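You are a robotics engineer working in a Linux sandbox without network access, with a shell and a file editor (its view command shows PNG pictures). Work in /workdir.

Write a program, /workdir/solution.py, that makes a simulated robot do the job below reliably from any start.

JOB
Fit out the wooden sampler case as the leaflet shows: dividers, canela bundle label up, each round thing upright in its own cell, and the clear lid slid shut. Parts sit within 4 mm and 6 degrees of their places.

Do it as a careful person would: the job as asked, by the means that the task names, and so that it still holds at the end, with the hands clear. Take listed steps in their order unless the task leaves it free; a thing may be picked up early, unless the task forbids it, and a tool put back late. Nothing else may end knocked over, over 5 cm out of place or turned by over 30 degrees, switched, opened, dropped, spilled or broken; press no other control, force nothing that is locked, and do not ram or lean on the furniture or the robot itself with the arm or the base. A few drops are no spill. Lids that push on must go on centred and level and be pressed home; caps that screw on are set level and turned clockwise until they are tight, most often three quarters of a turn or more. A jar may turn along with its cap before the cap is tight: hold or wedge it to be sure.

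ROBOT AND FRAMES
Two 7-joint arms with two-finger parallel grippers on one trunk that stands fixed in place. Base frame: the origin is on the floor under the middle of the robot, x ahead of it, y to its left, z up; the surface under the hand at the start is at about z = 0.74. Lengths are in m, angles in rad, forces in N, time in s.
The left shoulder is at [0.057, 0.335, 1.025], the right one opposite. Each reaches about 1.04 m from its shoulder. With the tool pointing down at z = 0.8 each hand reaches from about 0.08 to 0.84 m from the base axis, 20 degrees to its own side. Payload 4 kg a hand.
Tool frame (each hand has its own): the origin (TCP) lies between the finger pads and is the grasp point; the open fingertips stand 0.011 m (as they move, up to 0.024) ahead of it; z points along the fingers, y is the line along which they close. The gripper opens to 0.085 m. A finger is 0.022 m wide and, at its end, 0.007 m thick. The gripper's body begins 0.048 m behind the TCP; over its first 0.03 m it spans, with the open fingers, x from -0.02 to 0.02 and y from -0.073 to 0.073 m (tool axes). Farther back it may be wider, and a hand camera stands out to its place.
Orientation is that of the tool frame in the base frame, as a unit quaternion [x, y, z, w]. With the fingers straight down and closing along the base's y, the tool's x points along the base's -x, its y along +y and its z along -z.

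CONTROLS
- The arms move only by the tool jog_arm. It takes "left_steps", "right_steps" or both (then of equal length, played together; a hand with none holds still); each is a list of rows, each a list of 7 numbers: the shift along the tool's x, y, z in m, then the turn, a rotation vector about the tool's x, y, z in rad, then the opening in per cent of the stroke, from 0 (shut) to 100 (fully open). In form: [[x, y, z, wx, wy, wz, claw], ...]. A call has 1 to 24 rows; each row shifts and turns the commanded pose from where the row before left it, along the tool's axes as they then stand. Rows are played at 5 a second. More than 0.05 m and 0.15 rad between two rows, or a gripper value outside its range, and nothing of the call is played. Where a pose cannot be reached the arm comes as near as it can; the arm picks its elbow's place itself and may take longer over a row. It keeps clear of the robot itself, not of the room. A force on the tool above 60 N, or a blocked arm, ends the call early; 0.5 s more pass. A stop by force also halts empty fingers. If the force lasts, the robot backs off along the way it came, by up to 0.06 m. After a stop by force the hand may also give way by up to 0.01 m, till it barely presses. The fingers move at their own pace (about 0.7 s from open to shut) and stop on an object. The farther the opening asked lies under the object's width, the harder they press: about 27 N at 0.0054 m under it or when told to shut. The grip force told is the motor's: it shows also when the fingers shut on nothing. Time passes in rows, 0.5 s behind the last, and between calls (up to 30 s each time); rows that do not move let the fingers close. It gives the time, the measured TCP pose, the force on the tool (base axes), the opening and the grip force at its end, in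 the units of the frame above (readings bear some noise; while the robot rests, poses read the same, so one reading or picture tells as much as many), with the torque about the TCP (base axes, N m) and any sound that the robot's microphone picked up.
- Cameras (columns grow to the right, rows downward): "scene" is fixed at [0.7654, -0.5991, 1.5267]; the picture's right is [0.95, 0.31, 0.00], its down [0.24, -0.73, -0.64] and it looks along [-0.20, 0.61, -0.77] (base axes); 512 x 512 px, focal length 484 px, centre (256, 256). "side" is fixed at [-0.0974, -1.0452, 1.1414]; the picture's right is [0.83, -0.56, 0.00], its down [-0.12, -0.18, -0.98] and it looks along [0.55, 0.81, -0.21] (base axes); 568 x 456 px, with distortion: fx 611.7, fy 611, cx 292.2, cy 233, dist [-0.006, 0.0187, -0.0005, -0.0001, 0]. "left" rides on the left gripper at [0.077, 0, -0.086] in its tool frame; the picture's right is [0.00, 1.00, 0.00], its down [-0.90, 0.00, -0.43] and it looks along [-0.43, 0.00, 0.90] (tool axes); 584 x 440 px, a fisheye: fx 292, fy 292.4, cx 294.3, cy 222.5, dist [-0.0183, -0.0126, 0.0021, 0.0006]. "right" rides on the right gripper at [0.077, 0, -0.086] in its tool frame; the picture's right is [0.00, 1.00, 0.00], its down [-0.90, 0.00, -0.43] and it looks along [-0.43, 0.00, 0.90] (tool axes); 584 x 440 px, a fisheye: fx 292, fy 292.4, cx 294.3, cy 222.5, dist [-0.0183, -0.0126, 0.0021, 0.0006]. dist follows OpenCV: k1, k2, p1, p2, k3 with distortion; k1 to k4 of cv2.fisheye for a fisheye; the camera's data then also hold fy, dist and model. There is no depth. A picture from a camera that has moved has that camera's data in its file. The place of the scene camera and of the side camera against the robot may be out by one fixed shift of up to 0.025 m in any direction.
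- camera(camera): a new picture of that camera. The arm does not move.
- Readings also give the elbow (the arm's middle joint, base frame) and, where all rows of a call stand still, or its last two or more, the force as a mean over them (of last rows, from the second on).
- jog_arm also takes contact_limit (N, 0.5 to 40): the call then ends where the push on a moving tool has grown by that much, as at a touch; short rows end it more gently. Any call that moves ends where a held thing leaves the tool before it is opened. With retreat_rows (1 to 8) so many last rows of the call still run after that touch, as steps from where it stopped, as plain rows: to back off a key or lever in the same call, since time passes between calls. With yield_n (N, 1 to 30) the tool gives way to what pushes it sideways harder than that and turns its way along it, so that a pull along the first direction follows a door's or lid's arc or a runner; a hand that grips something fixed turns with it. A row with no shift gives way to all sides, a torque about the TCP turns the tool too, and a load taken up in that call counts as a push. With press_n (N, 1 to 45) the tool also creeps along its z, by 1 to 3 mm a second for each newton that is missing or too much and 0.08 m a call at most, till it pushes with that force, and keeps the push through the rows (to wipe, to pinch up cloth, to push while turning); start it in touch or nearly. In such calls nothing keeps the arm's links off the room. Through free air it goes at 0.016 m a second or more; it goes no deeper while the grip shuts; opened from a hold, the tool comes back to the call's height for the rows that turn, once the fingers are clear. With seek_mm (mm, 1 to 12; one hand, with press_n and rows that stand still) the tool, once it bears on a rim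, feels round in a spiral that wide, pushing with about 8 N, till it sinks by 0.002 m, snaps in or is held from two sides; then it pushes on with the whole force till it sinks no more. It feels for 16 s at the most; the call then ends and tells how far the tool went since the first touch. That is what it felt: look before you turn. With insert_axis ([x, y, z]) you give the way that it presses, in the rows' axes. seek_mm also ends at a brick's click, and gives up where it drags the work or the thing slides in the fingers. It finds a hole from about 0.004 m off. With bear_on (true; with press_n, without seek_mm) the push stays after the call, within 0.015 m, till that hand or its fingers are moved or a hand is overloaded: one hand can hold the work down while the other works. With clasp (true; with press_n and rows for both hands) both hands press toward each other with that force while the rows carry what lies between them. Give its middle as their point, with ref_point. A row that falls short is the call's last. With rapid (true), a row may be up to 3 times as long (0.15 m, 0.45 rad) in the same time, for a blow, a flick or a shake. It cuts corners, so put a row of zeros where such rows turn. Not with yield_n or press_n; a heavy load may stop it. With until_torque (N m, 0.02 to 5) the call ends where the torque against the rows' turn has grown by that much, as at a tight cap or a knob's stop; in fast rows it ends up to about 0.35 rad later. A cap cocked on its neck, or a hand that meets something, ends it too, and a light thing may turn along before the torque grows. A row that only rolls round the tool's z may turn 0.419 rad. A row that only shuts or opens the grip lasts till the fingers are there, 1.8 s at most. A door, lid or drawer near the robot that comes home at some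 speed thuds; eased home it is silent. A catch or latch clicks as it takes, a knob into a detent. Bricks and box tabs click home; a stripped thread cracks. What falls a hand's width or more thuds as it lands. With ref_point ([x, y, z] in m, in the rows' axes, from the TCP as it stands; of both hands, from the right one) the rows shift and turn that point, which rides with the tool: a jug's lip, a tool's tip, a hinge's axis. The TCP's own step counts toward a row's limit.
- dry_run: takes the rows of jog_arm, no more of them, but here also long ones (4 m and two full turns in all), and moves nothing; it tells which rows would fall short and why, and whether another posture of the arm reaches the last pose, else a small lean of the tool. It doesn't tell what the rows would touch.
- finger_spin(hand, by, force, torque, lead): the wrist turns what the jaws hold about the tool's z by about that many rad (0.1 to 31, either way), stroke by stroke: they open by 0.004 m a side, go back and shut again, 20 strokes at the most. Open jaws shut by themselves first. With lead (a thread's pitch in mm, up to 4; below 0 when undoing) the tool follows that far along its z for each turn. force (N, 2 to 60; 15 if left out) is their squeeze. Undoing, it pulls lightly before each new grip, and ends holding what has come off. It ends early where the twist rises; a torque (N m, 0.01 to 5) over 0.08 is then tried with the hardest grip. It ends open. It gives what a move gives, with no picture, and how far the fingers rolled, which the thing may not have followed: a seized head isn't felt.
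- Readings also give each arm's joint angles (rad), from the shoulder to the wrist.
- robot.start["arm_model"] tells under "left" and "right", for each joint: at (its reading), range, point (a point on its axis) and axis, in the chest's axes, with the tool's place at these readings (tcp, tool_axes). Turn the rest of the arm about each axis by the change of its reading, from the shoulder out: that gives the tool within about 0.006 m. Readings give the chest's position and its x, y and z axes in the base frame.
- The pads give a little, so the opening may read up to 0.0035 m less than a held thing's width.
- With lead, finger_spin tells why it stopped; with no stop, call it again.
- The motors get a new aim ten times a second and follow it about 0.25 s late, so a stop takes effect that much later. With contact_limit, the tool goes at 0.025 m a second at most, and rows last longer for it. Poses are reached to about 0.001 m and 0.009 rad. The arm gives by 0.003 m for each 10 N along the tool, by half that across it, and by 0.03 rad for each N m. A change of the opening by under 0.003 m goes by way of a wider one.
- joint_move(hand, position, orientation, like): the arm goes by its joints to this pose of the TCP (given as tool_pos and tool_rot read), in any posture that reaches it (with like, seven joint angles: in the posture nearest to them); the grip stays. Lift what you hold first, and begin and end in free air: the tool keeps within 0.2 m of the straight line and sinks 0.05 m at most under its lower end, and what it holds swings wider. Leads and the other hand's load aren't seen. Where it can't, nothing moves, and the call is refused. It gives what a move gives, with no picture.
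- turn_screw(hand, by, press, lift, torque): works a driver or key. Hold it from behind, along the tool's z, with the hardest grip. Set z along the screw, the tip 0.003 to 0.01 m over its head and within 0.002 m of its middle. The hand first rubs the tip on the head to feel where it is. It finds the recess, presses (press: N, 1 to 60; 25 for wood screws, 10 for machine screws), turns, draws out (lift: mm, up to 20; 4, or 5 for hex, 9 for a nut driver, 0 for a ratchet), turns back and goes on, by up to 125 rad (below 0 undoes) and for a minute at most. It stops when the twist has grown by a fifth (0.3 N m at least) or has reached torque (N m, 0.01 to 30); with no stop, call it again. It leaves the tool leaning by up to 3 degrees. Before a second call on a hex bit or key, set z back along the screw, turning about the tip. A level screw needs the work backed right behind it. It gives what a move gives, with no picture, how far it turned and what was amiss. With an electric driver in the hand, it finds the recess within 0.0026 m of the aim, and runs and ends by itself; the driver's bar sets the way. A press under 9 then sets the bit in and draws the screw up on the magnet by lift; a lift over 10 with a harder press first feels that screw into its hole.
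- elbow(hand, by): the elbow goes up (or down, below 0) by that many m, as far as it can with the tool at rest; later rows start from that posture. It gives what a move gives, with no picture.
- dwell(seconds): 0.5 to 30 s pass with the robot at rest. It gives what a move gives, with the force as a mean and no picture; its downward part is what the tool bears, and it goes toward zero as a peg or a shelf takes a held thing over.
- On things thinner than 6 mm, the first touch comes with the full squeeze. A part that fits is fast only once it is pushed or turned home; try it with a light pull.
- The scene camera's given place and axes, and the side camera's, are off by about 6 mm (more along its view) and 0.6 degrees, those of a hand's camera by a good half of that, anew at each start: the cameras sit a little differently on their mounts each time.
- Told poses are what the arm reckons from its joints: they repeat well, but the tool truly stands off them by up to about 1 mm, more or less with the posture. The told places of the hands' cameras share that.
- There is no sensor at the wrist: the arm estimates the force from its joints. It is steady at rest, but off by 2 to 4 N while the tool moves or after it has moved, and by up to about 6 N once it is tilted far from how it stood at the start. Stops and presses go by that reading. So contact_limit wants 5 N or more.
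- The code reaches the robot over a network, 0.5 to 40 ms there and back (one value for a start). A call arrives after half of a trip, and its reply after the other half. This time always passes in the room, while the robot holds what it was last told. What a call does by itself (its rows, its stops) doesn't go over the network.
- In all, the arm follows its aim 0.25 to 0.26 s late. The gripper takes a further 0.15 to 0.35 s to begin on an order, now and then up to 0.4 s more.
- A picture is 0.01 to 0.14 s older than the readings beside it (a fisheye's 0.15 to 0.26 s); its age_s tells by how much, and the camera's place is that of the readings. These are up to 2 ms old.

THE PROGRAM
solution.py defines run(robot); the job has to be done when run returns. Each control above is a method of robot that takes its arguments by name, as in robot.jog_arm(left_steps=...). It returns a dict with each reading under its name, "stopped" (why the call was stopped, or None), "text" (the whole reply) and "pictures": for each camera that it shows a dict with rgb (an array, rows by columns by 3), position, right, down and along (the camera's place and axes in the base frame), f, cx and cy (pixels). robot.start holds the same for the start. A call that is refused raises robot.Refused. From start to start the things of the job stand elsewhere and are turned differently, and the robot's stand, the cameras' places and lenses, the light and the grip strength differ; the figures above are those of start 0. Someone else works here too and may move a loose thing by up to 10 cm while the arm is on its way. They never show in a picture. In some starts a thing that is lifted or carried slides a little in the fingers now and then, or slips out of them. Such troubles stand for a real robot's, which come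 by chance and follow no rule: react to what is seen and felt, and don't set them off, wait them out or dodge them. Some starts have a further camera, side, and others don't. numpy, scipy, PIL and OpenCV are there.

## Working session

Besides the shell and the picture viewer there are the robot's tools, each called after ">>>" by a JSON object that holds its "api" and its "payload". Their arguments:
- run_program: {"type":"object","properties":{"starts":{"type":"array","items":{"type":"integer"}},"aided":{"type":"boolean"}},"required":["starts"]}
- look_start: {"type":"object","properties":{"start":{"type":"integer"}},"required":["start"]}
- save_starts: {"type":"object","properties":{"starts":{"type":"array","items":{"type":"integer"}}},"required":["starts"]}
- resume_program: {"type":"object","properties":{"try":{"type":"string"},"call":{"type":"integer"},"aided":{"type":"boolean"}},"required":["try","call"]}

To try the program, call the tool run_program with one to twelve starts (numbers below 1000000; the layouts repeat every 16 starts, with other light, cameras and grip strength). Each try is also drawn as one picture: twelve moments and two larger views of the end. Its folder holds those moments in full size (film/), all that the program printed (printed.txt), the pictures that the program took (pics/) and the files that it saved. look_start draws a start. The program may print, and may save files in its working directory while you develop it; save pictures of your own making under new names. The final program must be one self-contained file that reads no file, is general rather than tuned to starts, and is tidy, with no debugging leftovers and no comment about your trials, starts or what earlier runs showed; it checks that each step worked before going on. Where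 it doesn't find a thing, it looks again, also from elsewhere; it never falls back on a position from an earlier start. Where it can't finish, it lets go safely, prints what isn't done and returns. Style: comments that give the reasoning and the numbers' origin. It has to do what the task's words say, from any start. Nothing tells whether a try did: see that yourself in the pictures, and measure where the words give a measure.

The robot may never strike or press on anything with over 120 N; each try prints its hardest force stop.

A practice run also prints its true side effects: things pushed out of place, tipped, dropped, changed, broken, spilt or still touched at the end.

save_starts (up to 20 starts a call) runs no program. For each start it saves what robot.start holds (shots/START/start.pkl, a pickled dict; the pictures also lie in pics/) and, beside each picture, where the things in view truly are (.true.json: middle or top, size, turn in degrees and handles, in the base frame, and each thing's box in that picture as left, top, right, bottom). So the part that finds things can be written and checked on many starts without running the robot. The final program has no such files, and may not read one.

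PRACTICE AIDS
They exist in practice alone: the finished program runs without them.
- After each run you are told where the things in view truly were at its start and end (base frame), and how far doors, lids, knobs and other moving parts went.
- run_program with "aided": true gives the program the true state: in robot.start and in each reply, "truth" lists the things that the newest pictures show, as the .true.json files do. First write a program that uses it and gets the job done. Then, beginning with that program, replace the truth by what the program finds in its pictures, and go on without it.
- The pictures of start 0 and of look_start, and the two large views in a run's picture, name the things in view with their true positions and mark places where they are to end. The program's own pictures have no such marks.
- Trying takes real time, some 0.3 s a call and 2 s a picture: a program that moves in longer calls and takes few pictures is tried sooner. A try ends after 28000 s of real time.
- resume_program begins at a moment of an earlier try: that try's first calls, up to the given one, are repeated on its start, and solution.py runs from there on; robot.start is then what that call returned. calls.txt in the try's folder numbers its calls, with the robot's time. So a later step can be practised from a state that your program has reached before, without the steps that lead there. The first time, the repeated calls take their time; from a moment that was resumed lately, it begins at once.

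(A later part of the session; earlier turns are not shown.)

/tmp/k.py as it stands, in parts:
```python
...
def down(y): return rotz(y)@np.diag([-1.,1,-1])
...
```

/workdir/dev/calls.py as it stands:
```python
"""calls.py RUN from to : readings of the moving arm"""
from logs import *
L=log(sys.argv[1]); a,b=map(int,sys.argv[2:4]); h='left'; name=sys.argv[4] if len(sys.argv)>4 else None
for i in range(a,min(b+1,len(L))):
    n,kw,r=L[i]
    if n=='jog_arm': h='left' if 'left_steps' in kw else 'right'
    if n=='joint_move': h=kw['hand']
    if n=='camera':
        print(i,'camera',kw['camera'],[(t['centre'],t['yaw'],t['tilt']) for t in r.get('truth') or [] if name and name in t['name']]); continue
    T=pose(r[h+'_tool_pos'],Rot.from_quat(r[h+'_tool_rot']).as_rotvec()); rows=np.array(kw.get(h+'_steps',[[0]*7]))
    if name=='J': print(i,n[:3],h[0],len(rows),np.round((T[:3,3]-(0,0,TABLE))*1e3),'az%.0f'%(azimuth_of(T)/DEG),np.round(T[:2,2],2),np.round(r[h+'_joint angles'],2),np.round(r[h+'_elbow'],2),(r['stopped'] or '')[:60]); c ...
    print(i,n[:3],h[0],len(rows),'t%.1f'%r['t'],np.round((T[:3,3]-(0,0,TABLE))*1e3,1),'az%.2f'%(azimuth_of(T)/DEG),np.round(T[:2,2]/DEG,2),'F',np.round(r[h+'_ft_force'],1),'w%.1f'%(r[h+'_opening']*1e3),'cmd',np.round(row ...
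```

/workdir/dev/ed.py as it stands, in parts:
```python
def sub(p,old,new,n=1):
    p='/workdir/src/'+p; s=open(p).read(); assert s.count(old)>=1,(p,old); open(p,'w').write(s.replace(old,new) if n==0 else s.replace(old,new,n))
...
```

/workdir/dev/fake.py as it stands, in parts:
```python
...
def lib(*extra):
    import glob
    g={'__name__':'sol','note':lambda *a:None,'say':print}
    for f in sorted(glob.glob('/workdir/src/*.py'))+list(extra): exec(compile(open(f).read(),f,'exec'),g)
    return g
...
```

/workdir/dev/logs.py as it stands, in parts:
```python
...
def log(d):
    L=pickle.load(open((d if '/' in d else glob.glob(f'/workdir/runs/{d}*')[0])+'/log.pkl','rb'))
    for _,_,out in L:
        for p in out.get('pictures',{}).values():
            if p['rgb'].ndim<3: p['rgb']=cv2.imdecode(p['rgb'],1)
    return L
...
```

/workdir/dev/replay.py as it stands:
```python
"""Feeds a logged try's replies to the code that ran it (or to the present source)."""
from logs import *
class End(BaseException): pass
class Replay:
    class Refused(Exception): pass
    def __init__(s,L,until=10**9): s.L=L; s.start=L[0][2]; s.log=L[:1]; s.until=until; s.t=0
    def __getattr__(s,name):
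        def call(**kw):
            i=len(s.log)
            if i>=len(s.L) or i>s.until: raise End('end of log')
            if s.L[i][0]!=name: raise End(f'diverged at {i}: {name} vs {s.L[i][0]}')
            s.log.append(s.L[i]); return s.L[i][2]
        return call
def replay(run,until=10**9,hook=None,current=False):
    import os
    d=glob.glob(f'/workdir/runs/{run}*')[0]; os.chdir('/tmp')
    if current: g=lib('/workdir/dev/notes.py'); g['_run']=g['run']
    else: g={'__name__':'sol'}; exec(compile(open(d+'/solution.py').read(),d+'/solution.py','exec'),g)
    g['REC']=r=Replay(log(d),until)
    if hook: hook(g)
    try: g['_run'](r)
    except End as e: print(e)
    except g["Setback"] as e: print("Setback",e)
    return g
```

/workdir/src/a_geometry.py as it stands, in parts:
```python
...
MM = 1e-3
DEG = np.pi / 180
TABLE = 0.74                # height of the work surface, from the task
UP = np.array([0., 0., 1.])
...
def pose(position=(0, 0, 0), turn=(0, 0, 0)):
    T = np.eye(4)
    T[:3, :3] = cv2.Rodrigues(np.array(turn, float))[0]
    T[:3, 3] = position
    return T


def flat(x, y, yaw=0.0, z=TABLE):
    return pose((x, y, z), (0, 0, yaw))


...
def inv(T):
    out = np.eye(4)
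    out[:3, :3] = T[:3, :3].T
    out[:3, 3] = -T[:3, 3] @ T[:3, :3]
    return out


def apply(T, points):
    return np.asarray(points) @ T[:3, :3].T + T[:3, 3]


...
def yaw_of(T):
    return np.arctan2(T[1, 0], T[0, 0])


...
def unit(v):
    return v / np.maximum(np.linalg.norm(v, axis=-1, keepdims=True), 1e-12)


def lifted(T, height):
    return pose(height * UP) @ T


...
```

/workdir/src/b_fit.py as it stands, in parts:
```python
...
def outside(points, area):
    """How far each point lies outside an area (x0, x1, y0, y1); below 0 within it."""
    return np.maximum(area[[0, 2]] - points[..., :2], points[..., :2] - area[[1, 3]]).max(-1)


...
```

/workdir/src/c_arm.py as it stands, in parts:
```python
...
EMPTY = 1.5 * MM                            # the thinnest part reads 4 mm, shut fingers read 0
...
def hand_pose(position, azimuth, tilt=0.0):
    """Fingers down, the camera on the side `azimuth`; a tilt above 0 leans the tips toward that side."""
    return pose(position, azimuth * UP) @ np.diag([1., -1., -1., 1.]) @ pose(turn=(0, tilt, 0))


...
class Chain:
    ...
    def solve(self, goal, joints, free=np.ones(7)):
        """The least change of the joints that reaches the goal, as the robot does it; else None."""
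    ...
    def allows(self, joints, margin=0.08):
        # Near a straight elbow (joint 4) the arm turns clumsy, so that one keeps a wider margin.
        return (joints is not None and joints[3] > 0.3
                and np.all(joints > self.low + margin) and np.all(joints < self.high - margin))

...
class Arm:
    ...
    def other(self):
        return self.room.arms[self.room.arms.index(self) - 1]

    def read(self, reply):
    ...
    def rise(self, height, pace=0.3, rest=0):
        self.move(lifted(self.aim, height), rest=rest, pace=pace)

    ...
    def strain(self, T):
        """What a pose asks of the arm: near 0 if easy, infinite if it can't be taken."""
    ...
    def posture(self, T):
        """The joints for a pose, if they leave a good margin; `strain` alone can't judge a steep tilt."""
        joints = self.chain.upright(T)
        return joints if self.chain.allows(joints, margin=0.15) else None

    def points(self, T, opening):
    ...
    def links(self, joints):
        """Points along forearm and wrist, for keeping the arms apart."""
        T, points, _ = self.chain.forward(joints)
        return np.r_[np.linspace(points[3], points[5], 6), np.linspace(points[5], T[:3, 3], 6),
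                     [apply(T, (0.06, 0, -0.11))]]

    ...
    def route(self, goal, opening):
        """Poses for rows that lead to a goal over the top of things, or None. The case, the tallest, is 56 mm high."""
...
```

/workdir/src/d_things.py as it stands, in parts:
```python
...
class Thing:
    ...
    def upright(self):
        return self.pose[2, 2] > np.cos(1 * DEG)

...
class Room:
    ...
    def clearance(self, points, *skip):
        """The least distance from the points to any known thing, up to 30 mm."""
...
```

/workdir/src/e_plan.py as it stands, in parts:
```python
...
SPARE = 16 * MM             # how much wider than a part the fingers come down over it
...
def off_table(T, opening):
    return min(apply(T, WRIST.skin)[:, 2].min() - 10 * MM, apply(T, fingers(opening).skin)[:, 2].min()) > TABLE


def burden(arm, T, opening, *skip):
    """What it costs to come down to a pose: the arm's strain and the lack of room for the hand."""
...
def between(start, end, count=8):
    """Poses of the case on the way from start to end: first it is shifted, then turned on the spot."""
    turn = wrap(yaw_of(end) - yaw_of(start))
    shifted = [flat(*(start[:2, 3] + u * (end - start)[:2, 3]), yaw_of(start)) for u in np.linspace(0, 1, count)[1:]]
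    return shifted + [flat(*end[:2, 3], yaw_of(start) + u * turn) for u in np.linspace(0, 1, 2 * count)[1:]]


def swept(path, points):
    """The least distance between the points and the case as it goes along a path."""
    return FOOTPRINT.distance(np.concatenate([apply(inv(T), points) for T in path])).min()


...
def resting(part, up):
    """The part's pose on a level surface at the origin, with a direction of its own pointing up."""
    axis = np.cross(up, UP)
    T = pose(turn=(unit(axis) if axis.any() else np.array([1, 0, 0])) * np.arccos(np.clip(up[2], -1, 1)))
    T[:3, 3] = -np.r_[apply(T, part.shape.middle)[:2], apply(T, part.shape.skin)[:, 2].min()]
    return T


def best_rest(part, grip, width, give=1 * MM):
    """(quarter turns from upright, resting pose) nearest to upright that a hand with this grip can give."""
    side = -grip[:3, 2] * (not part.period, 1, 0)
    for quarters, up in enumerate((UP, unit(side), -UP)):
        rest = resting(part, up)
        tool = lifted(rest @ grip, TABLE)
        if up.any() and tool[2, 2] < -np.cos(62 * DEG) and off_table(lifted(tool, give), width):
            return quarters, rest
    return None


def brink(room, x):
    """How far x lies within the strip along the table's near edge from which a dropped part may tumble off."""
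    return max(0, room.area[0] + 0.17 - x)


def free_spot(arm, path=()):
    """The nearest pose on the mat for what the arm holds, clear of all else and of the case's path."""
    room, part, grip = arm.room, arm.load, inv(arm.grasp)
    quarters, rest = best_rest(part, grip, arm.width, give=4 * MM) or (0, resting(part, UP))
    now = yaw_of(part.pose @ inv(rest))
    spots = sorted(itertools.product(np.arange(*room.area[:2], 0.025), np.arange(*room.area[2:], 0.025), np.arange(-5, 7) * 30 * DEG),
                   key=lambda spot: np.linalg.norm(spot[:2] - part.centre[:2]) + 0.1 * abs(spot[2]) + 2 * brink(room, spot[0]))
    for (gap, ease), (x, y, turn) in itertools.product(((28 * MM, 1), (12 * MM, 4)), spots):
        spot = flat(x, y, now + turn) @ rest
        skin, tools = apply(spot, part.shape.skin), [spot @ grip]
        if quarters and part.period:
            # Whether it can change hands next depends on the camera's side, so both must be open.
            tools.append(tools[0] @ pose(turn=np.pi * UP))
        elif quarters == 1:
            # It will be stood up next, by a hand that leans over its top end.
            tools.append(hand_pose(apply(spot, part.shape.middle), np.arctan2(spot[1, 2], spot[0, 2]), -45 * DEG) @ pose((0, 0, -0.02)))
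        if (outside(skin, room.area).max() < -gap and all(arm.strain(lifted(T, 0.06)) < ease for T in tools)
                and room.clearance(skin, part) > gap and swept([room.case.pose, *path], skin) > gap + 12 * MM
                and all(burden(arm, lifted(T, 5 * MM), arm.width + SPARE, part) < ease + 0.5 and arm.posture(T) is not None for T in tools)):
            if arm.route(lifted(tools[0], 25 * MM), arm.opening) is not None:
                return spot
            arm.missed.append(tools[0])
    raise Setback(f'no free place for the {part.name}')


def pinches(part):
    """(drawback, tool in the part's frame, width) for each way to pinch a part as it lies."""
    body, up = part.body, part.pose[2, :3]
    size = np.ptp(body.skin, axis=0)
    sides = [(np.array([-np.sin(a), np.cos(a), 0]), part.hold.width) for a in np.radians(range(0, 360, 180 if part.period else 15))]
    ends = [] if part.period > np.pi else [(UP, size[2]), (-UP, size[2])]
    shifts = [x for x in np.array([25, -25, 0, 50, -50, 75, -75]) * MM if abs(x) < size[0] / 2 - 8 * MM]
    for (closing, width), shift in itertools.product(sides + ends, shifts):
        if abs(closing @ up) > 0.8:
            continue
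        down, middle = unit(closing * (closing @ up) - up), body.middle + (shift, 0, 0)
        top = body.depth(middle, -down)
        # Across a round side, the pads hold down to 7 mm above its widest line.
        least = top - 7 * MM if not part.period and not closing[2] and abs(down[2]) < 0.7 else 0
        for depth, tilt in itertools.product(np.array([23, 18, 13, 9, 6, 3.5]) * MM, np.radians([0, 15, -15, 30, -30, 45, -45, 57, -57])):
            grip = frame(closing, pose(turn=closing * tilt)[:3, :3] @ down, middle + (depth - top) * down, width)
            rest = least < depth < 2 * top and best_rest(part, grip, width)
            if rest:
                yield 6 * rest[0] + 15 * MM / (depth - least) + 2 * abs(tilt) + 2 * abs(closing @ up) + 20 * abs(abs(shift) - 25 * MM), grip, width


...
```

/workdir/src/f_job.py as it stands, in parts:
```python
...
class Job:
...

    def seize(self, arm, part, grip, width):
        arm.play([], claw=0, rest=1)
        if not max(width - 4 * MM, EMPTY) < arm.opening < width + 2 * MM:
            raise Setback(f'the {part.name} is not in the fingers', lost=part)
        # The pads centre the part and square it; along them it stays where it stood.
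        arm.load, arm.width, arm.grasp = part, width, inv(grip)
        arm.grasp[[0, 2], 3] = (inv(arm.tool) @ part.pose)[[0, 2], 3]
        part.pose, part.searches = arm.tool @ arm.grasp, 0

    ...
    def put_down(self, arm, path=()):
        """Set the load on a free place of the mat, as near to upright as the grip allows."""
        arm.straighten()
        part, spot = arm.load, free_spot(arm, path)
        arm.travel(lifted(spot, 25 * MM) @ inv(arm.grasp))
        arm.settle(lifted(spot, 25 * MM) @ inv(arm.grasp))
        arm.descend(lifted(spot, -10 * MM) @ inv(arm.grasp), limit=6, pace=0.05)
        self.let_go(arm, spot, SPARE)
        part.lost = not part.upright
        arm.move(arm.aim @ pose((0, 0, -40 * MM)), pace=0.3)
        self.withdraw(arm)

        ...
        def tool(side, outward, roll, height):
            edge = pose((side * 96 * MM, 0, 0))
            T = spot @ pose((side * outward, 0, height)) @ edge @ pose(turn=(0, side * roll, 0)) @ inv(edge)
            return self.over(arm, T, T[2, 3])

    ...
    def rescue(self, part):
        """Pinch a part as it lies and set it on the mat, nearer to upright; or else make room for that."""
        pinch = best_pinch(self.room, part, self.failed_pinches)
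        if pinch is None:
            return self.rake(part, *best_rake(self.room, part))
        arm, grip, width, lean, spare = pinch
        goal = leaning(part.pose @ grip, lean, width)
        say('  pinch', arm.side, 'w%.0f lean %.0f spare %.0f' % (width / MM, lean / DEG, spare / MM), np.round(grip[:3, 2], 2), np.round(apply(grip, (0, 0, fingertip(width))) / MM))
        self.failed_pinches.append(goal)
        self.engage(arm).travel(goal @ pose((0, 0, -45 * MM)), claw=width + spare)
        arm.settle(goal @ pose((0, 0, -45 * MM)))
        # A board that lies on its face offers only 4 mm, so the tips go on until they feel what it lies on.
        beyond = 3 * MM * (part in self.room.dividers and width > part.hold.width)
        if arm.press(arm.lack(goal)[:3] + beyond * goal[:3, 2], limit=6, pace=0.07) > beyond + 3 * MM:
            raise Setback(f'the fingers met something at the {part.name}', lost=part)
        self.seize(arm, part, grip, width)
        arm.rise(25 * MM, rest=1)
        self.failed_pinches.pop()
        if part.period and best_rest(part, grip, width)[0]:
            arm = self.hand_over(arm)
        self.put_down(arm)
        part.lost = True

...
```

```bash
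cd /workdir/dev; python3 calls.py 030_start147 253 268 J | cut -c1-260; cat > /tmp/t_fs.py <<'EOF'
import sys; sys.path.insert(0,'/workdir/dev')
from replay import *
import io,contextlib,time
def hook(g):
    f0=g['free_spot']
    def fs(arm,path=()):
        if len(g['REC'].log)>255:
            part,grip=arm.load,np.linalg.inv(arm.grasp)
            print(np.round(grip,3),g['best_rest'](part,grip,arm.width,give=.004),file=sys.stderr)
            side=g['unit'](-grip[:3,2]*(1,1,0)); tool=g['lifted'](g['resting'](part,side)@grip,g['TABLE'])
            print(np.round(tool,3), apply(tool,g['WRIST'].skin)[:,2].min(), apply(tool,g['fingers'](arm.width).skin)[:,2].min(),file=sys.stderr)
            raise End('')
        return f0(arm,path)
    g['free_spot']=fs
with contextlib.redirect_stdout(io.StringIO()): replay('030_start148',until=262,hook=hook)
EOF
timeout 500 python3 /tmp/t_fs.py
```

```text
253 jog l 24 [538. 179. 102.] az75 [-0.34 -0.37] [ 0.16  0.89  0.2   1.3  -0.55  1.38 -1.09] [0.38 0.28 1.29] 
254 jog l 8 [539. 186.  72.] az89 [-0.26 -0.48] [ 0.1   0.9   0.2   1.43 -0.69  1.24 -1.14] [0.39 0.3  1.28] 
255 jog l 3 [541. 186.  72.] az89 [-0.26 -0.48] [ 0.1   0.9   0.2   1.42 -0.68  1.25 -1.14] [0.39 0.3  1.28] 
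256 jog l 3 [540. 185.  72.] az89 [-0.26 -0.48] [ 0.1   0.9   0.2   1.43 -0.69  1.25 -1.15] [0.39 0.3  1.28] 
257 jog l 18 [529. 164.  34.] az89 [-0.26 -0.48] [ 0.14  0.95  0.19  1.48 -0.74  1.15 -1.11] [0.4  0.29 1.27] 
258 jog l 1 [529. 164.  34.] az89 [-0.26 -0.48] [ 0.14  0.95  0.19  1.48 -0.74  1.15 -1.11] [0.4  0.29 1.27] 
259 jog l 5 [529. 164.  60.] az89 [-0.26 -0.48] [ 0.14  0.91  0.2   1.48 -0.72  1.19 -1.14] [0.39 0.29 1.28] 
260 jog l 4 [529. 164. 124.] az89 [-0.26 -0.48] [ 0.16  0.8   0.22  1.44 -0.68  1.3  -1.22] [0.36 0.29 1.32] 
261 joi l 1 [529. 165. 124.] az89 [-0.26 -0.48] [ 0.03  0.8  -0.    1.44 -0.54  1.23 -1.32] [0.36 0.33 1.32] 
262 jog l 24 [528. 153. 133.] az88 [-0.25 -0.46] [-0.33  0.91 -0.74  1.43  0.04  1.12 -1.78] [0.37 0.44 1.29] stopped in row 1 (left hand): the arm was blocked (upper arm
263 jog l 1 [528. 153. 133.] az88 [-0.25 -0.46] [-0.33  0.91 -0.74  1.43  0.04  1.12 -1.78] [0.37 0.44 1.29] 
264 joi l 1 [528. 153. 133.] az87 [-0.25 -0.46] [ 0.06  0.77  0.    1.44 -0.53  1.23 -1.33] [0.35 0.32 1.33] 
265 jog l 24 [415. 177. 109.] az27 [0.77 0.4 ] [ 1.64  0.9   0.65  2.36  1.41  0.55 -3.06] [ 0.04 -0.    1.28] 
266 jog l 4 [415. 177. 108.] az27 [0.77 0.4 ] [ 1.64  0.9   0.65  2.36  1.41  0.55 -3.06] [ 0.04 -0.    1.28] 
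267 jog l 1 [415. 177. 117.] az27 [0.77 0.4 ] [ 1.62  0.86  0.63  2.36  1.4   0.59 -3.02] [0.05 0.01 1.3 ] 
268 jog l 12 [393. 200.  52.] az57 [0.47 0.73] [ 1.4   1.03  0.45  2.    0.7   0.86 -2.7 ] [ 0.13 -0.03  1.24] [[-0.612  0.707  0.354 -0.008]
 [-0.612 -0.707  0.354 -0.008]
 [ 0.5    0.     0.866 -0.016]
 [ 0.     0.     0.     1.   ]] (1, array([[ 0.5  , -0.5  ,  0.707, -0.012],
       [-0.5  ,  0.5  ,  0.707, -0.012],
       [-0.707, -0.707, -0.   ,  0.019],
       [ 0.   ,  0.   ,  0.   ,  1.   ]]))
[[ 0.354  0.707  0.612 -0.023]
 [ 0.354 -0.707  0.612 -0.023]
 [ 0.866  0.    -0.5    0.771]
 [ 0.     0.     0.     1.   ]] 0.7563867419614997 0.7498395083561882
```

```bash
cd /workdir/dev; cat > /tmp/t_ik.py <<'EOF'
import sys; sys.path.insert(0,'/workdir/dev')
from logs import *
g=lib('/workdir/dev/notes.py')
L=log(glob.glob('/workdir/runs/030_start147')[0])
class R: start=L[0][2]
arm=g['Arm'](R,'left',None)
print(np.round(arm.chain.low,2),np.round(arm.chain.high,2))
for n in (262,):
    arm.read(L[n-1][2]); T=arm.tool; J=arm.joints
    print(L[n][2]['text'][-400:])
    for k,row in enumerate(L[n][1]['left_steps']):
        T=T@g['pose'](row[:3],np.array(row[3:6])); J=arm.chain.solve(T,J); U=arm.chain.upright(T)
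        if k%2==0 or k==23: print(k,np.round(T[:3,3],3),np.round(T[:3,2],2),np.round(J,2),np.round(arm.links(J)[0],2),None if U is None else np.round(U,2))
EOF
python3 /tmp/t_ik.py; grep -l "upper arm\|forearm\|on something outside" ../runs/0[2-3]*/printed.txt; cat elbows.py | head -20
```

```text
[-3.05 -2.2  -3.05  0.03 -3.05 -2.04 -3.05] [3.05 2.2  3.05 2.53 3.05 2.04 3.05]
nts allow a turn about the tool's z of: [5.585, -1.92]
the left upper arm leant on something, up to 66 N
chest position: [-0.0, -0.0001, 1.0248]
chest axes: [[1.0, 0.0, 0.0], [0.0, 1.0, 0.0], [0.0, 0.0, 1.0]]
hardest press of base, trunk or arm so far: 65 N
stops so far: 1
stopped in row 1 (left hand): the arm was blocked (upper arm on something outside); the commanded pose is now the measured one
0 [0.529 0.165 0.864] [-0.26 -0.44 -0.86] [ 0.05  0.8   0.01  1.42 -0.51  1.24 -1.34] [0.36 0.32 1.32] [ 0.05  0.8   0.    1.42 -0.5   1.24 -1.34]
2 [0.529 0.165 0.864] [-0.27 -0.25 -0.93] [ 0.19  0.78  0.06  1.37 -0.35  1.27 -1.4 ] [0.35 0.28 1.32] [ 0.15  0.78  0.    1.36 -0.31  1.25 -1.43]
4 [0.529 0.165 0.864] [-0.22 -0.03 -0.97] [ 0.35  0.76  0.12  1.35 -0.17  1.24 -1.44] [0.34 0.24 1.33] [ 0.28  0.76  0.    1.35 -0.09  1.24 -1.51]
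6 [0.529 0.165 0.864] [-0.1   0.18 -0.98] [ 0.51  0.74  0.18  1.41  0.01  1.17 -1.49] [0.31 0.2  1.34] [ 0.41  0.74  0.    1.4   0.13  1.17 -1.59]
8 [0.529 0.165 0.864] [ 0.07  0.34 -0.94] [ 0.69  0.71  0.25  1.52  0.2   1.04 -1.57] [0.28 0.16 1.34] [ 0.54  0.7   0.    1.52  0.38  1.07 -1.72]
10 [0.529 0.165 0.864] [ 0.27  0.43 -0.86] [ 0.89  0.7   0.36  1.68  0.42  0.87 -1.71] [0.24 0.12 1.35] [ 0.66  0.68  0.    1.67  0.67  0.97 -1.92]
12 [0.529 0.165 0.864] [ 0.49  0.46 -0.74] [ 1.12  0.73  0.53  1.87  0.68  0.66 -1.95] [0.19 0.08 1.34] [ 0.77  0.68  0.    1.86  1.04  0.9  -2.24]
14 [0.529 0.165 0.864] [ 0.69  0.43 -0.59] [ 1.42  0.89  0.84  2.07  1.    0.37 -2.33] [0.12 0.01 1.29] [ 0.86  0.73  0.    2.05 -1.68 -0.93  0.48]
16 [0.529 0.165 0.864] [ 0.78  0.38 -0.5 ] [ 1.61  1.12  1.12  2.17  1.17  0.1  -2.59] [ 0.05 -0.05  1.2 ] [ 0.89  0.77  0.    2.14 -1.48 -1.01  0.26]
18 [0.494 0.169 0.859] [ 0.78  0.38 -0.5 ] [ 1.71  1.14  1.14  2.25  1.15  0.07 -2.64] [ 0.02 -0.05  1.19] [ 0.96  0.78  0.    2.22 -1.5  -1.03  0.17]
20 [0.423 0.179 0.849] [ 0.78  0.38 -0.5 ] [ 1.88  1.16  1.11  2.38  1.09  0.09 -2.71] [-0.05 -0.04  1.19] [ 1.14  0.8   0.    2.36 -1.59 -1.05 -0.02]
22 [0.387 0.183 0.844] [ 0.78  0.38 -0.5 ] [ 1.96  1.14  1.05  2.44  1.04  0.14 -2.74] [-0.08 -0.03  1.2 ] [1.25 0.82 0.   2.41 1.49 1.04 3.04]
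23 [0.387 0.183 0.835] [ 0.78  0.38 -0.5 ] [ 1.96  1.18  1.05  2.43  1.03  0.12 -2.76] [-0.08 -0.03  1.18] [1.25 0.85 0.   2.41 1.5  1.03 3.01]
../runs/027_start130/printed.txt
../runs/030_start147/printed.txt
from db import *
A={int(r.split('start')[1])%16:v[1] for r,v in MOUNTS.items()}
for run in RUNS:
    if int(run[:3])<int(sys.argv[1]): continue
    lay=int(run.split('start')[1])%16
    if lay not in A: A[lay]=mounts(run)[1]
    L=log(run); y=np.array([r['left_elbow'][1] for _,_,r in L if 'left_elbow' in r]); gap=A[lay][3]-y
    print('%s %.0f(%d,n%d)'%(run[9:],gap.min()*1e3,gap.argmin(),(gap<.11).sum()),end='; ')
```

```bash
cd /workdir/dev; cat > /tmp/t_j.py <<'EOF'
import sys; sys.path.insert(0,'/workdir/dev')
from logs import *
for d in sorted(glob.glob('/workdir/runs/02[4789]*')+glob.glob('/workdir/runs/030*')):
    try: L=log(d)
    except Exception as e: continue
    out=[]
    for s in ('left','right'):
        J=np.array([r[s+'_joint angles'] for _,_,r in L if s+'_joint angles' in r]); 
        out.append('%s j3 %.2f j5 %.2f j6 %.2f(%d) j7 %.2f'%(s[0],np.abs(J[:,2]).max(),np.abs(J[:,4]).max(),J[:,5].min(),(J[:,5]<0.5).sum(),np.abs(J[:,6]).max()))
    y=np.array([r['left_elbow'][1] for _,_,r in L if 'left_elbow' in r])
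    print(d[-12:],*out,'elbow %.2f'%y.max())
EOF
python3 /tmp/t_j.py
```

```text
024_start120 l j3 0.83 j5 0.64 j6 0.10(6) j7 2.91 r j3 0.66 j5 0.35 j6 0.74(0) j7 2.49 elbow 0.43
024_start121 l j3 1.11 j5 0.45 j6 0.57(0) j7 2.60 r j3 0.49 j5 0.20 j6 1.02(0) j7 2.47 elbow 0.43
024_start122 l j3 1.11 j5 0.59 j6 0.49(2) j7 2.56 r j3 0.39 j5 0.20 j6 1.14(0) j7 2.36 elbow 0.42
024_start123 l j3 1.12 j5 0.48 j6 0.21(11) j7 2.61 r j3 0.46 j5 0.23 j6 0.14(6) j7 2.45 elbow 0.38
024_start124 l j3 0.70 j5 0.32 j6 0.35(7) j7 2.82 r j3 0.58 j5 0.46 j6 0.17(16) j7 2.48 elbow 0.39
/024_start77 l j3 1.23 j5 0.62 j6 0.24(6) j7 2.64 r j3 0.39 j5 0.34 j6 0.52(0) j7 2.37 elbow 0.45
/024_start85 l j3 0.62 j5 0.40 j6 0.40(4) j7 2.80 r j3 0.92 j5 0.75 j6 -0.01(6) j7 2.57 elbow 0.40
/024_start87 l j3 0.66 j5 0.72 j6 0.49(4) j7 2.96 r j3 0.42 j5 0.34 j6 0.43(4) j7 2.47 elbow 0.39
/024_start89 l j3 1.11 j5 0.80 j6 0.34(7) j7 2.66 r j3 0.81 j5 1.15 j6 0.74(0) j7 2.47 elbow 0.44
/024_start94 l j3 0.77 j5 0.86 j6 0.44(9) j7 2.72 r j3 0.55 j5 0.27 j6 0.22(6) j7 2.49 elbow 0.39
027_start130 l j3 1.44 j5 1.44 j6 -1.00(26) j7 2.83 r j3 0.76 j5 1.01 j6 0.57(0) j7 2.48 elbow 0.46
027_start133 l j3 1.48 j5 1.13 j6 0.08(5) j7 2.71 r j3 0.92 j5 1.36 j6 0.00(19) j7 2.44 elbow 0.41
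027_start134 l j3 0.94 j5 1.04 j6 0.60(0) j7 2.80 r j3 0.71 j5 0.89 j6 0.76(0) j7 2.50 elbow 0.43
027_start135 l j3 1.26 j5 1.16 j6 0.08(5) j7 2.67 r j3 1.36 j5 1.37 j6 -0.92(10) j7 2.48 elbow 0.38
027_start136 l j3 0.78 j5 0.68 j6 0.98(0) j7 2.81 r j3 0.82 j5 0.59 j6 0.17(13) j7 2.43 elbow 0.43
027_start137 l j3 1.41 j5 1.28 j6 0.41(5) j7 2.77 r j3 1.08 j5 1.54 j6 0.35(10) j7 2.47 elbow 0.44
028_start134 l j3 0.94 j5 0.56 j6 0.72(0) j7 2.80 r j3 0.47 j5 0.40 j6 0.90(0) j7 2.50 elbow 0.43
028_start135 l j3 1.24 j5 1.47 j6 0.12(5) j7 2.67 r j3 1.36 j5 1.18 j6 0.25(22) j7 2.78 elbow 0.38
028_start136 l j3 0.92 j5 1.03 j6 0.10(6) j7 2.80 r j3 0.95 j5 1.02 j6 0.37(5) j7 2.43 elbow 0.45
028_start138 l j3 0.83 j5 0.44 j6 0.60(0) j7 2.38 r j3 0.48 j5 0.33 j6 1.14(0) j7 2.41 elbow 0.35
028_start139 l j3 1.27 j5 1.20 j6 0.22(11) j7 2.42 r j3 0.78 j5 1.10 j6 0.15(11) j7 2.45 elbow 0.40
028_start140 l j3 1.27 j5 1.24 j6 0.44(5) j7 2.47 r j3 1.24 j5 1.21 j6 0.24(14) j7 2.48 elbow 0.41
029_start134 l j3 0.94 j5 0.94 j6 0.50(0) j7 2.80 r j3 0.63 j5 0.55 j6 0.08(31) j7 2.50 elbow 0.43
029_start138 l j3 1.22 j5 1.26 j6 -0.20(7) j7 2.38 r j3 0.78 j5 1.00 j6 0.71(0) j7 2.41 elbow 0.44
029_start141 l j3 1.16 j5 0.66 j6 0.24(5) j7 2.60 r j3 1.02 j5 0.79 j6 0.53(0) j7 2.35 elbow 0.43
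029_start142 l j3 1.63 j5 2.73 j6 -1.81(35) j7 2.91 r j3 0.53 j5 0.46 j6 0.08(6) j7 2.48 elbow 0.41
029_start143 l j3 0.91 j5 1.11 j6 0.02(21) j7 2.58 r j3 0.79 j5 1.01 j6 0.28(5) j7 2.35 elbow 0.44
029_start144 l j3 0.89 j5 0.99 j6 0.56(0) j7 2.86 r j3 1.51 j5 1.45 j6 0.62(0) j7 2.52 elbow 0.40
030_start134 l j3 0.94 j5 0.79 j6 0.61(0) j7 2.80 r j3 1.05 j5 1.00 j6 -0.12(5) j7 2.50 elbow 0.43
030_start144 l j3 1.11 j5 1.53 j6 -0.76(18) j7 2.98 r j3 0.58 j5 1.03 j6 0.79(0) j7 2.48 elbow 0.40
030_start145 l j3 1.01 j5 1.11 j6 -1.13(20) j7 2.63 r j3 0.88 j5 1.03 j6 0.59(0) j7 2.37 elbow 0.54
030_start146 l j3 0.68 j5 0.58 j6 0.54(0) j7 2.96 r j3 1.05 j5 1.35 j6 0.24(1) j7 2.45 elbow 0.36
030_start147 l j3 0.97 j5 1.41 j6 0.33(16) j7 3.06 r j3 1.46 j5 1.28 j6 0.21(1) j7 2.42 elbow 0.44
030_start148 l j3 0.86 j5 0.66 j6 0.47(2) j7 2.57 r j3 0.60 j5 0.34 j6 0.75(0) j7 2.44 elbow 0.38
```

```bash
cd /workdir/dev; cat > /tmp/t_fs.py <<'EOF'
import sys; sys.path.insert(0,'/workdir/dev')
from replay import *
import io,contextlib,time,collections,itertools
def hook(g):
    f0=g['free_spot']
    def fs(arm,path=()):
        if len(g['REC'].log)>255:
            globals().update({k:g[k] for k in 'inv best_rest resting yaw_of flat hand_pose pose lifted outside swept burden SPARE MM DEG UP brink'.split()})
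            room, part, grip = arm.room, arm.load, inv(arm.grasp)
            quarters, rest = best_rest(part, grip, arm.width, give=4 * MM)
            now = yaw_of(part.pose @ inv(rest)); C=collections.Counter(); gap,ease=.012,4
            print(arm.side,np.round(arm.joints,2),np.round(arm.aim,2),room.area,np.round(arm.other.tool[:3,3],2),file=sys.stderr)
            for x,y,turn in itertools.product(np.arange(*room.area[:2], 0.025), np.arange(*room.area[2:], 0.025), np.arange(-5, 7) * 30 * DEG):
                spot = flat(x, y, now + turn) @ rest
                skin, tools = apply(spot, part.shape.skin), [spot @ grip]
                tools.append(hand_pose(apply(spot, part.shape.middle), np.arctan2(spot[1, 2], spot[0, 2]), -45 * DEG) @ pose((0, 0, -0.02)))
                if not outside(skin, room.area).max() < -gap: C['mat']+=1; continue
                if not all(arm.strain(lifted(T, 0.06)) < ease for T in tools): C['strain']+=1; continue
                if not (room.clearance(skin, part) > gap and swept([room.case.pose, *path], skin) > gap + 12 * MM): C['clear']+=1; continue
                b=[burden(arm, lifted(T, 5 * MM), arm.width + SPARE, part) < ease + 0.5 for T in tools]
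                if not all(b): C['burden',*b]+=1; continue
                b=[arm.posture(T) is not None for T in tools]
                if not all(b): C['posture',*b]+=1; continue
                C['ok']+=1
                if C['ok']%20==1: C['route',arm.route(lifted(tools[0], 25 * MM), arm.opening) is not None]+=1
            print(C,file=sys.stderr)
            T=lifted(tools[0],.005); print(apply(T,g['WRIST'].skin)[:,2].min(), apply(T,g['fingers'](arm.width+SPARE).skin)[:,2].min(),g['TABLE'],file=sys.stderr)
            raise End('')
        return f0(arm,path)
    g['free_spot']=fs
with contextlib.redirect_stdout(io.StringIO()): replay('030_start148',until=262,hook=hook)
EOF
timeout 560 python3 /tmp/t_fs.py
```

```text
left [ 0.56  0.81  0.    1.34 -0.07  1.54  0.24] [[ 0.58 -0.65 -0.48  0.39]
 [-0.64 -0.74  0.22  0.1 ]
 [-0.5   0.18 -0.85  0.88]
 [ 0.    0.    0.    1.  ]] [ 0.327  0.948 -0.435  0.561] [ 0.36 -0.56  1.05]
Counter({'strain': 8336, 'mat': 2232, 'clear': 879, ('burden', False, False): 344, ('burden', False, np.True_): 136, ('burden', np.True_, False): 72, 'ok': 1, ('route', False): 1})
0.7613867419614997 0.7561213061659287 0.74
```

```bash
cd /workdir/dev; cat > /tmp/e7.py <<'EOF'
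import sys; sys.path.insert(0,'/workdir/dev')
from ed import *
between('e_plan.py','def best_rest(','def brink(','''def rests(part, grip, width, give=1 * MM):
    """(quarter turns from upright, resting pose) for each way that a hand with this grip can set the part down."""
    found = []
    for quarters, up in enumerate((UP, unit(-grip[:3, 2] * (not part.period, 1, 0)), -UP)):
        rest = resting(part, up)
        tool = lifted(rest @ grip, TABLE)
        if up.any() and tool[2, 2] < -np.cos(62 * DEG) and off_table(lifted(tool, give), width):
            found.append((quarters, rest))
    return found


''')
sub('e_plan.py','''    quarters, rest = best_rest(part, grip, arm.width, give=4 * MM) or (0, resting(part, UP))
    now = yaw_of(part.pose @ inv(rest))
''','''    ways = rests(part, grip, arm.width, give=4 * MM) or [(0, resting(part, UP))]
    # Best is plenty of room, also for the grip that turns it further; the last resort is any way up.
    wishes = [(*ways[0], 28 * MM, 1), (*ways[0], 12 * MM, 4), *((0, rest, 12 * MM, 4) for _, rest in ways)]
''')
sub('e_plan.py','''    for (gap, ease), (x, y, turn) in itertools.product(((28 * MM, 1), (12 * MM, 4)), spots):
        spot = flat(x, y, now + turn) @ rest
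''','''    for (quarters, rest, gap, ease), (x, y, turn) in itertools.product(wishes, spots):
        spot = flat(x, y, yaw_of(part.pose @ inv(rest)) + turn) @ rest
''')
sub('e_plan.py','''            rest = least < depth < 2 * top and best_rest(part, grip, width)
            if rest:
                yield 6 * rest[0] + 15 * MM / (depth - least) + 2 * abs(tilt) + 2 * abs(closing @ up) + 20 * abs(abs(shift) - 25 * MM), grip, width
''','''            for quarters, _ in rests(part, grip, width)[:1] if least < depth < 2 * top else ():
                slant, off_centre = abs(tilt) + abs(closing @ up), abs(abs(shift) - 25 * MM)
                yield 6 * quarters + 15 * MM / (depth - least) + 2 * slant + 20 * off_centre, grip, width
''')
sub('f_job.py','''best_rest(part, grip, width)[0]:''','''rests(part, grip, width)[0][0]:''')
sub('c_arm.py','''        return joints if self.chain.allows(joints, margin=0.15) else None
''','''        # On the way to a wrist that is straight or flipped (joints 5 and 6), the elbow swings far out.
        return joints if self.chain.allows(joints, margin=0.15) and abs(joints[4]) < 1.4 and joints[5] > 0.25 else None
''')
sub('f_job.py','''    def seize(self, arm, part, grip, width):
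''','''    def seize(self, arm, part, grip, width, doubt=0):
''')
sub('f_job.py','''max(width - 4 * MM, EMPTY) < arm.opening < width + 2 * MM:''','''max(width - 4 * MM - doubt, EMPTY) < arm.opening < width + 2 * MM + doubt:''')
sub('f_job.py','''        self.seize(arm, part, grip, width)
        arm.rise(25 * MM, rest=1)
''','''        # Where the bundle lies askew its height may have been taken for its width, which is 5 mm less.
        self.seize(arm, part, grip, width, doubt=5 * MM * (part is self.room.bundle))
        arm.rise(25 * MM, rest=1)
''')
EOF
python3 /tmp/e7.py; grep -n "best_rest" ../src/*.py *.py; python3 calls.py 030_start145 108 143 | grep -i "jog . 1 " | cut -c1-150; grep -v "^ *[0-9]* \(watch\|load\|bias\|bed\|pushed\)" ../runs/030_start146/notes.txt | sed -n '/^291 located/,/^349 located/p' | cut -c1-170;  grep -v "^ *[0-9]* \(watch\|load\|bias\|bed\|pushed\)" ../runs/030_start134/notes.txt | sed -n '/^530 located/,/^575 located/p;/lid DROPPED/,/^695 located/p' | cut -c1-170
```

```text
b.py:12:        print(k,arm.side,sg,None if m is None else (m[0][:3,3],round(azimuth_of(m[0]@grip)/DEG),round(azimuth_of(m[0]@m[1])/DEG),best_rest(part,m[1],m[2])[0]),'%.1fs'%(time.time()-t))
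111 jog l 1 t288.0 [511.2 130.3  49.1] az-39.80 [ -9.9 -12. ] F [-0.4  1.5  5.2] w33.9 cmd [0. 0. 0.]  
112 jog l 1 t289.4 [511.1 130.3  48.7] az-39.76 [ -9.85 -11.89] F [ 0.9 -0.2  0.8] w39.2 cmd [0. 0. 0.]  
126 jog l 1 t329.8 [523.4 122.9  55.6] az-36.76 [  2.51 -20.65] F [ 0.2 -0.2  0.6] w34.3 cmd [0. 0. 0.]  
127 jog l 1 t331.2 [523.4 122.9  55.5] az-36.76 [  2.51 -20.65] F [ 0.7 -0.4  0.7] w39.2 cmd [0. 0. 0.]  
141 jog l 1 t372.1 [561.2  98.2  68.8] az-35.69 [  2.17 -20.81] F [-0.7  0.8  1.6] w34.3 cmd [0. 0. 0.]  
142 jog l 1 t373.2 [561.1  98.1  68.8] az-35.69 [  2.17 -20.81] F [-0.5  0.4  1.7] w39.2 cmd [0. 0. 0.]  
291 located  rosa tin     0.000 d[  0.0   0.0   0.0   0.0   0.0   0.0] err[  0.0   0.2   0.6] yaw   -0 tilt 90/90
307 trace    rosa tin     0.541 d[ -0.7   4.9   0.7  -0.3   0.8 -10.4] err[ -0.7  -0.2   0.5] yaw    7 tilt 90/89
313 trace    rosa tin     0.153 d[  0.1   0.7  33.1  59.3 -169.1   0.5] err[-25.0  37.3  72.4] yaw  -17 tilt 90/92
318 trace    rosa tin     0.167 d[-26.6  53.1  39.1  -3.4 -133.1 -40.2] err[  3.1  -2.8 -15.3] yaw   -3 tilt 90/128
344 trace    rosa tin     0.460 d[ 16.5   4.1  19.0  22.8 -86.4  -2.3] err[  0.2   0.0  -0.3] yaw    2 tilt 90/89
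349 trace    rosa tin     0.468 d[  0.6   0.1  -0.2   0.0  -1.5  -6.7] err[  0.3   0.2  -0.5] yaw   -3 tilt 90/91
349 located  rosa tin     0.000 d[  0.0   0.0   0.0   0.0   0.0   0.0] err[  0.0   0.1  -0.5] yaw   -1 tilt 90/90
530 located  clay burner  0.000 d[  0.0   0.0   0.0   0.0   0.0   0.0] err[ -2.2  -0.6   2.3] yaw   17 tilt 91/83
544 still    clay burner  0.401 d[ -4.5   1.2   0.0   0.0   0.0   0.0] err[ -4.2   0.2   0.0] yaw   22 tilt 0/0
546 moved    clay burner  0.316 d[  3.3  -0.0   0.0   0.0   0.0   0.0] err[  2.1   3.3   0.0] yaw   22 tilt 0/0
569 moved    clay burner  0.332 d[ -1.1   1.3   0.0   0.0   0.0   0.0] err[  3.1   3.1   0.0] yaw   22 tilt 0/0
571 trace    clay burner  0.570 d[ -0.2  -0.4  -0.1  -0.4   1.9 152.4] err[ -0.5   0.8  -0.1] yaw   -5 tilt 0/1
575 trace    clay burner  0.535 d[ -1.0  -2.0   0.1  -4.0   1.1 -13.3] err[ -1.1  -0.4  -0.0] yaw  -18 tilt 0/3
575 located  clay burner  0.000 d[  0.0   0.0   0.0   0.0   0.0   0.0] err[  2.4   3.8   0.0] yaw  -18 tilt 0/0
656 SETBACK the lid DROPPED 29
660 trace    lid          0.424 d[  8.2   0.3 -25.3   9.7  -3.1 -179.5] err[  0.9 143.0  -4.1] yaw    0 tilt 4/6
664 trace    lid          0.475 d[ -0.5 -11.5  12.8 -93.2   0.0  -2.8] err[ -1.5  68.8  69.1] yaw   -1 tilt 4/91
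690 trace    lid          0.454 d[  3.3  -6.9  44.4 -41.0  -3.1  -1.1] err[  1.6   9.6 -66.8] yaw   -0 tilt 4/41
690 trace    lid          0.568 d[  6.7  -9.8 -16.6 -97.5   9.8   7.4] err[  2.9  84.8 -71.7] yaw   -2 tilt 4/98
695 trace    lid          0.547 d[ -0.6  -5.3  20.7 -24.1 -177.8  -7.0] err[ -1.3  75.1  69.9] yaw   -1 tilt 4/87
695 located  lid          0.000 d[  0.0   0.0   0.0   0.0   0.0   0.0] err[  1.3   0.4  -4.9] yaw   -1 tilt 4/6
```

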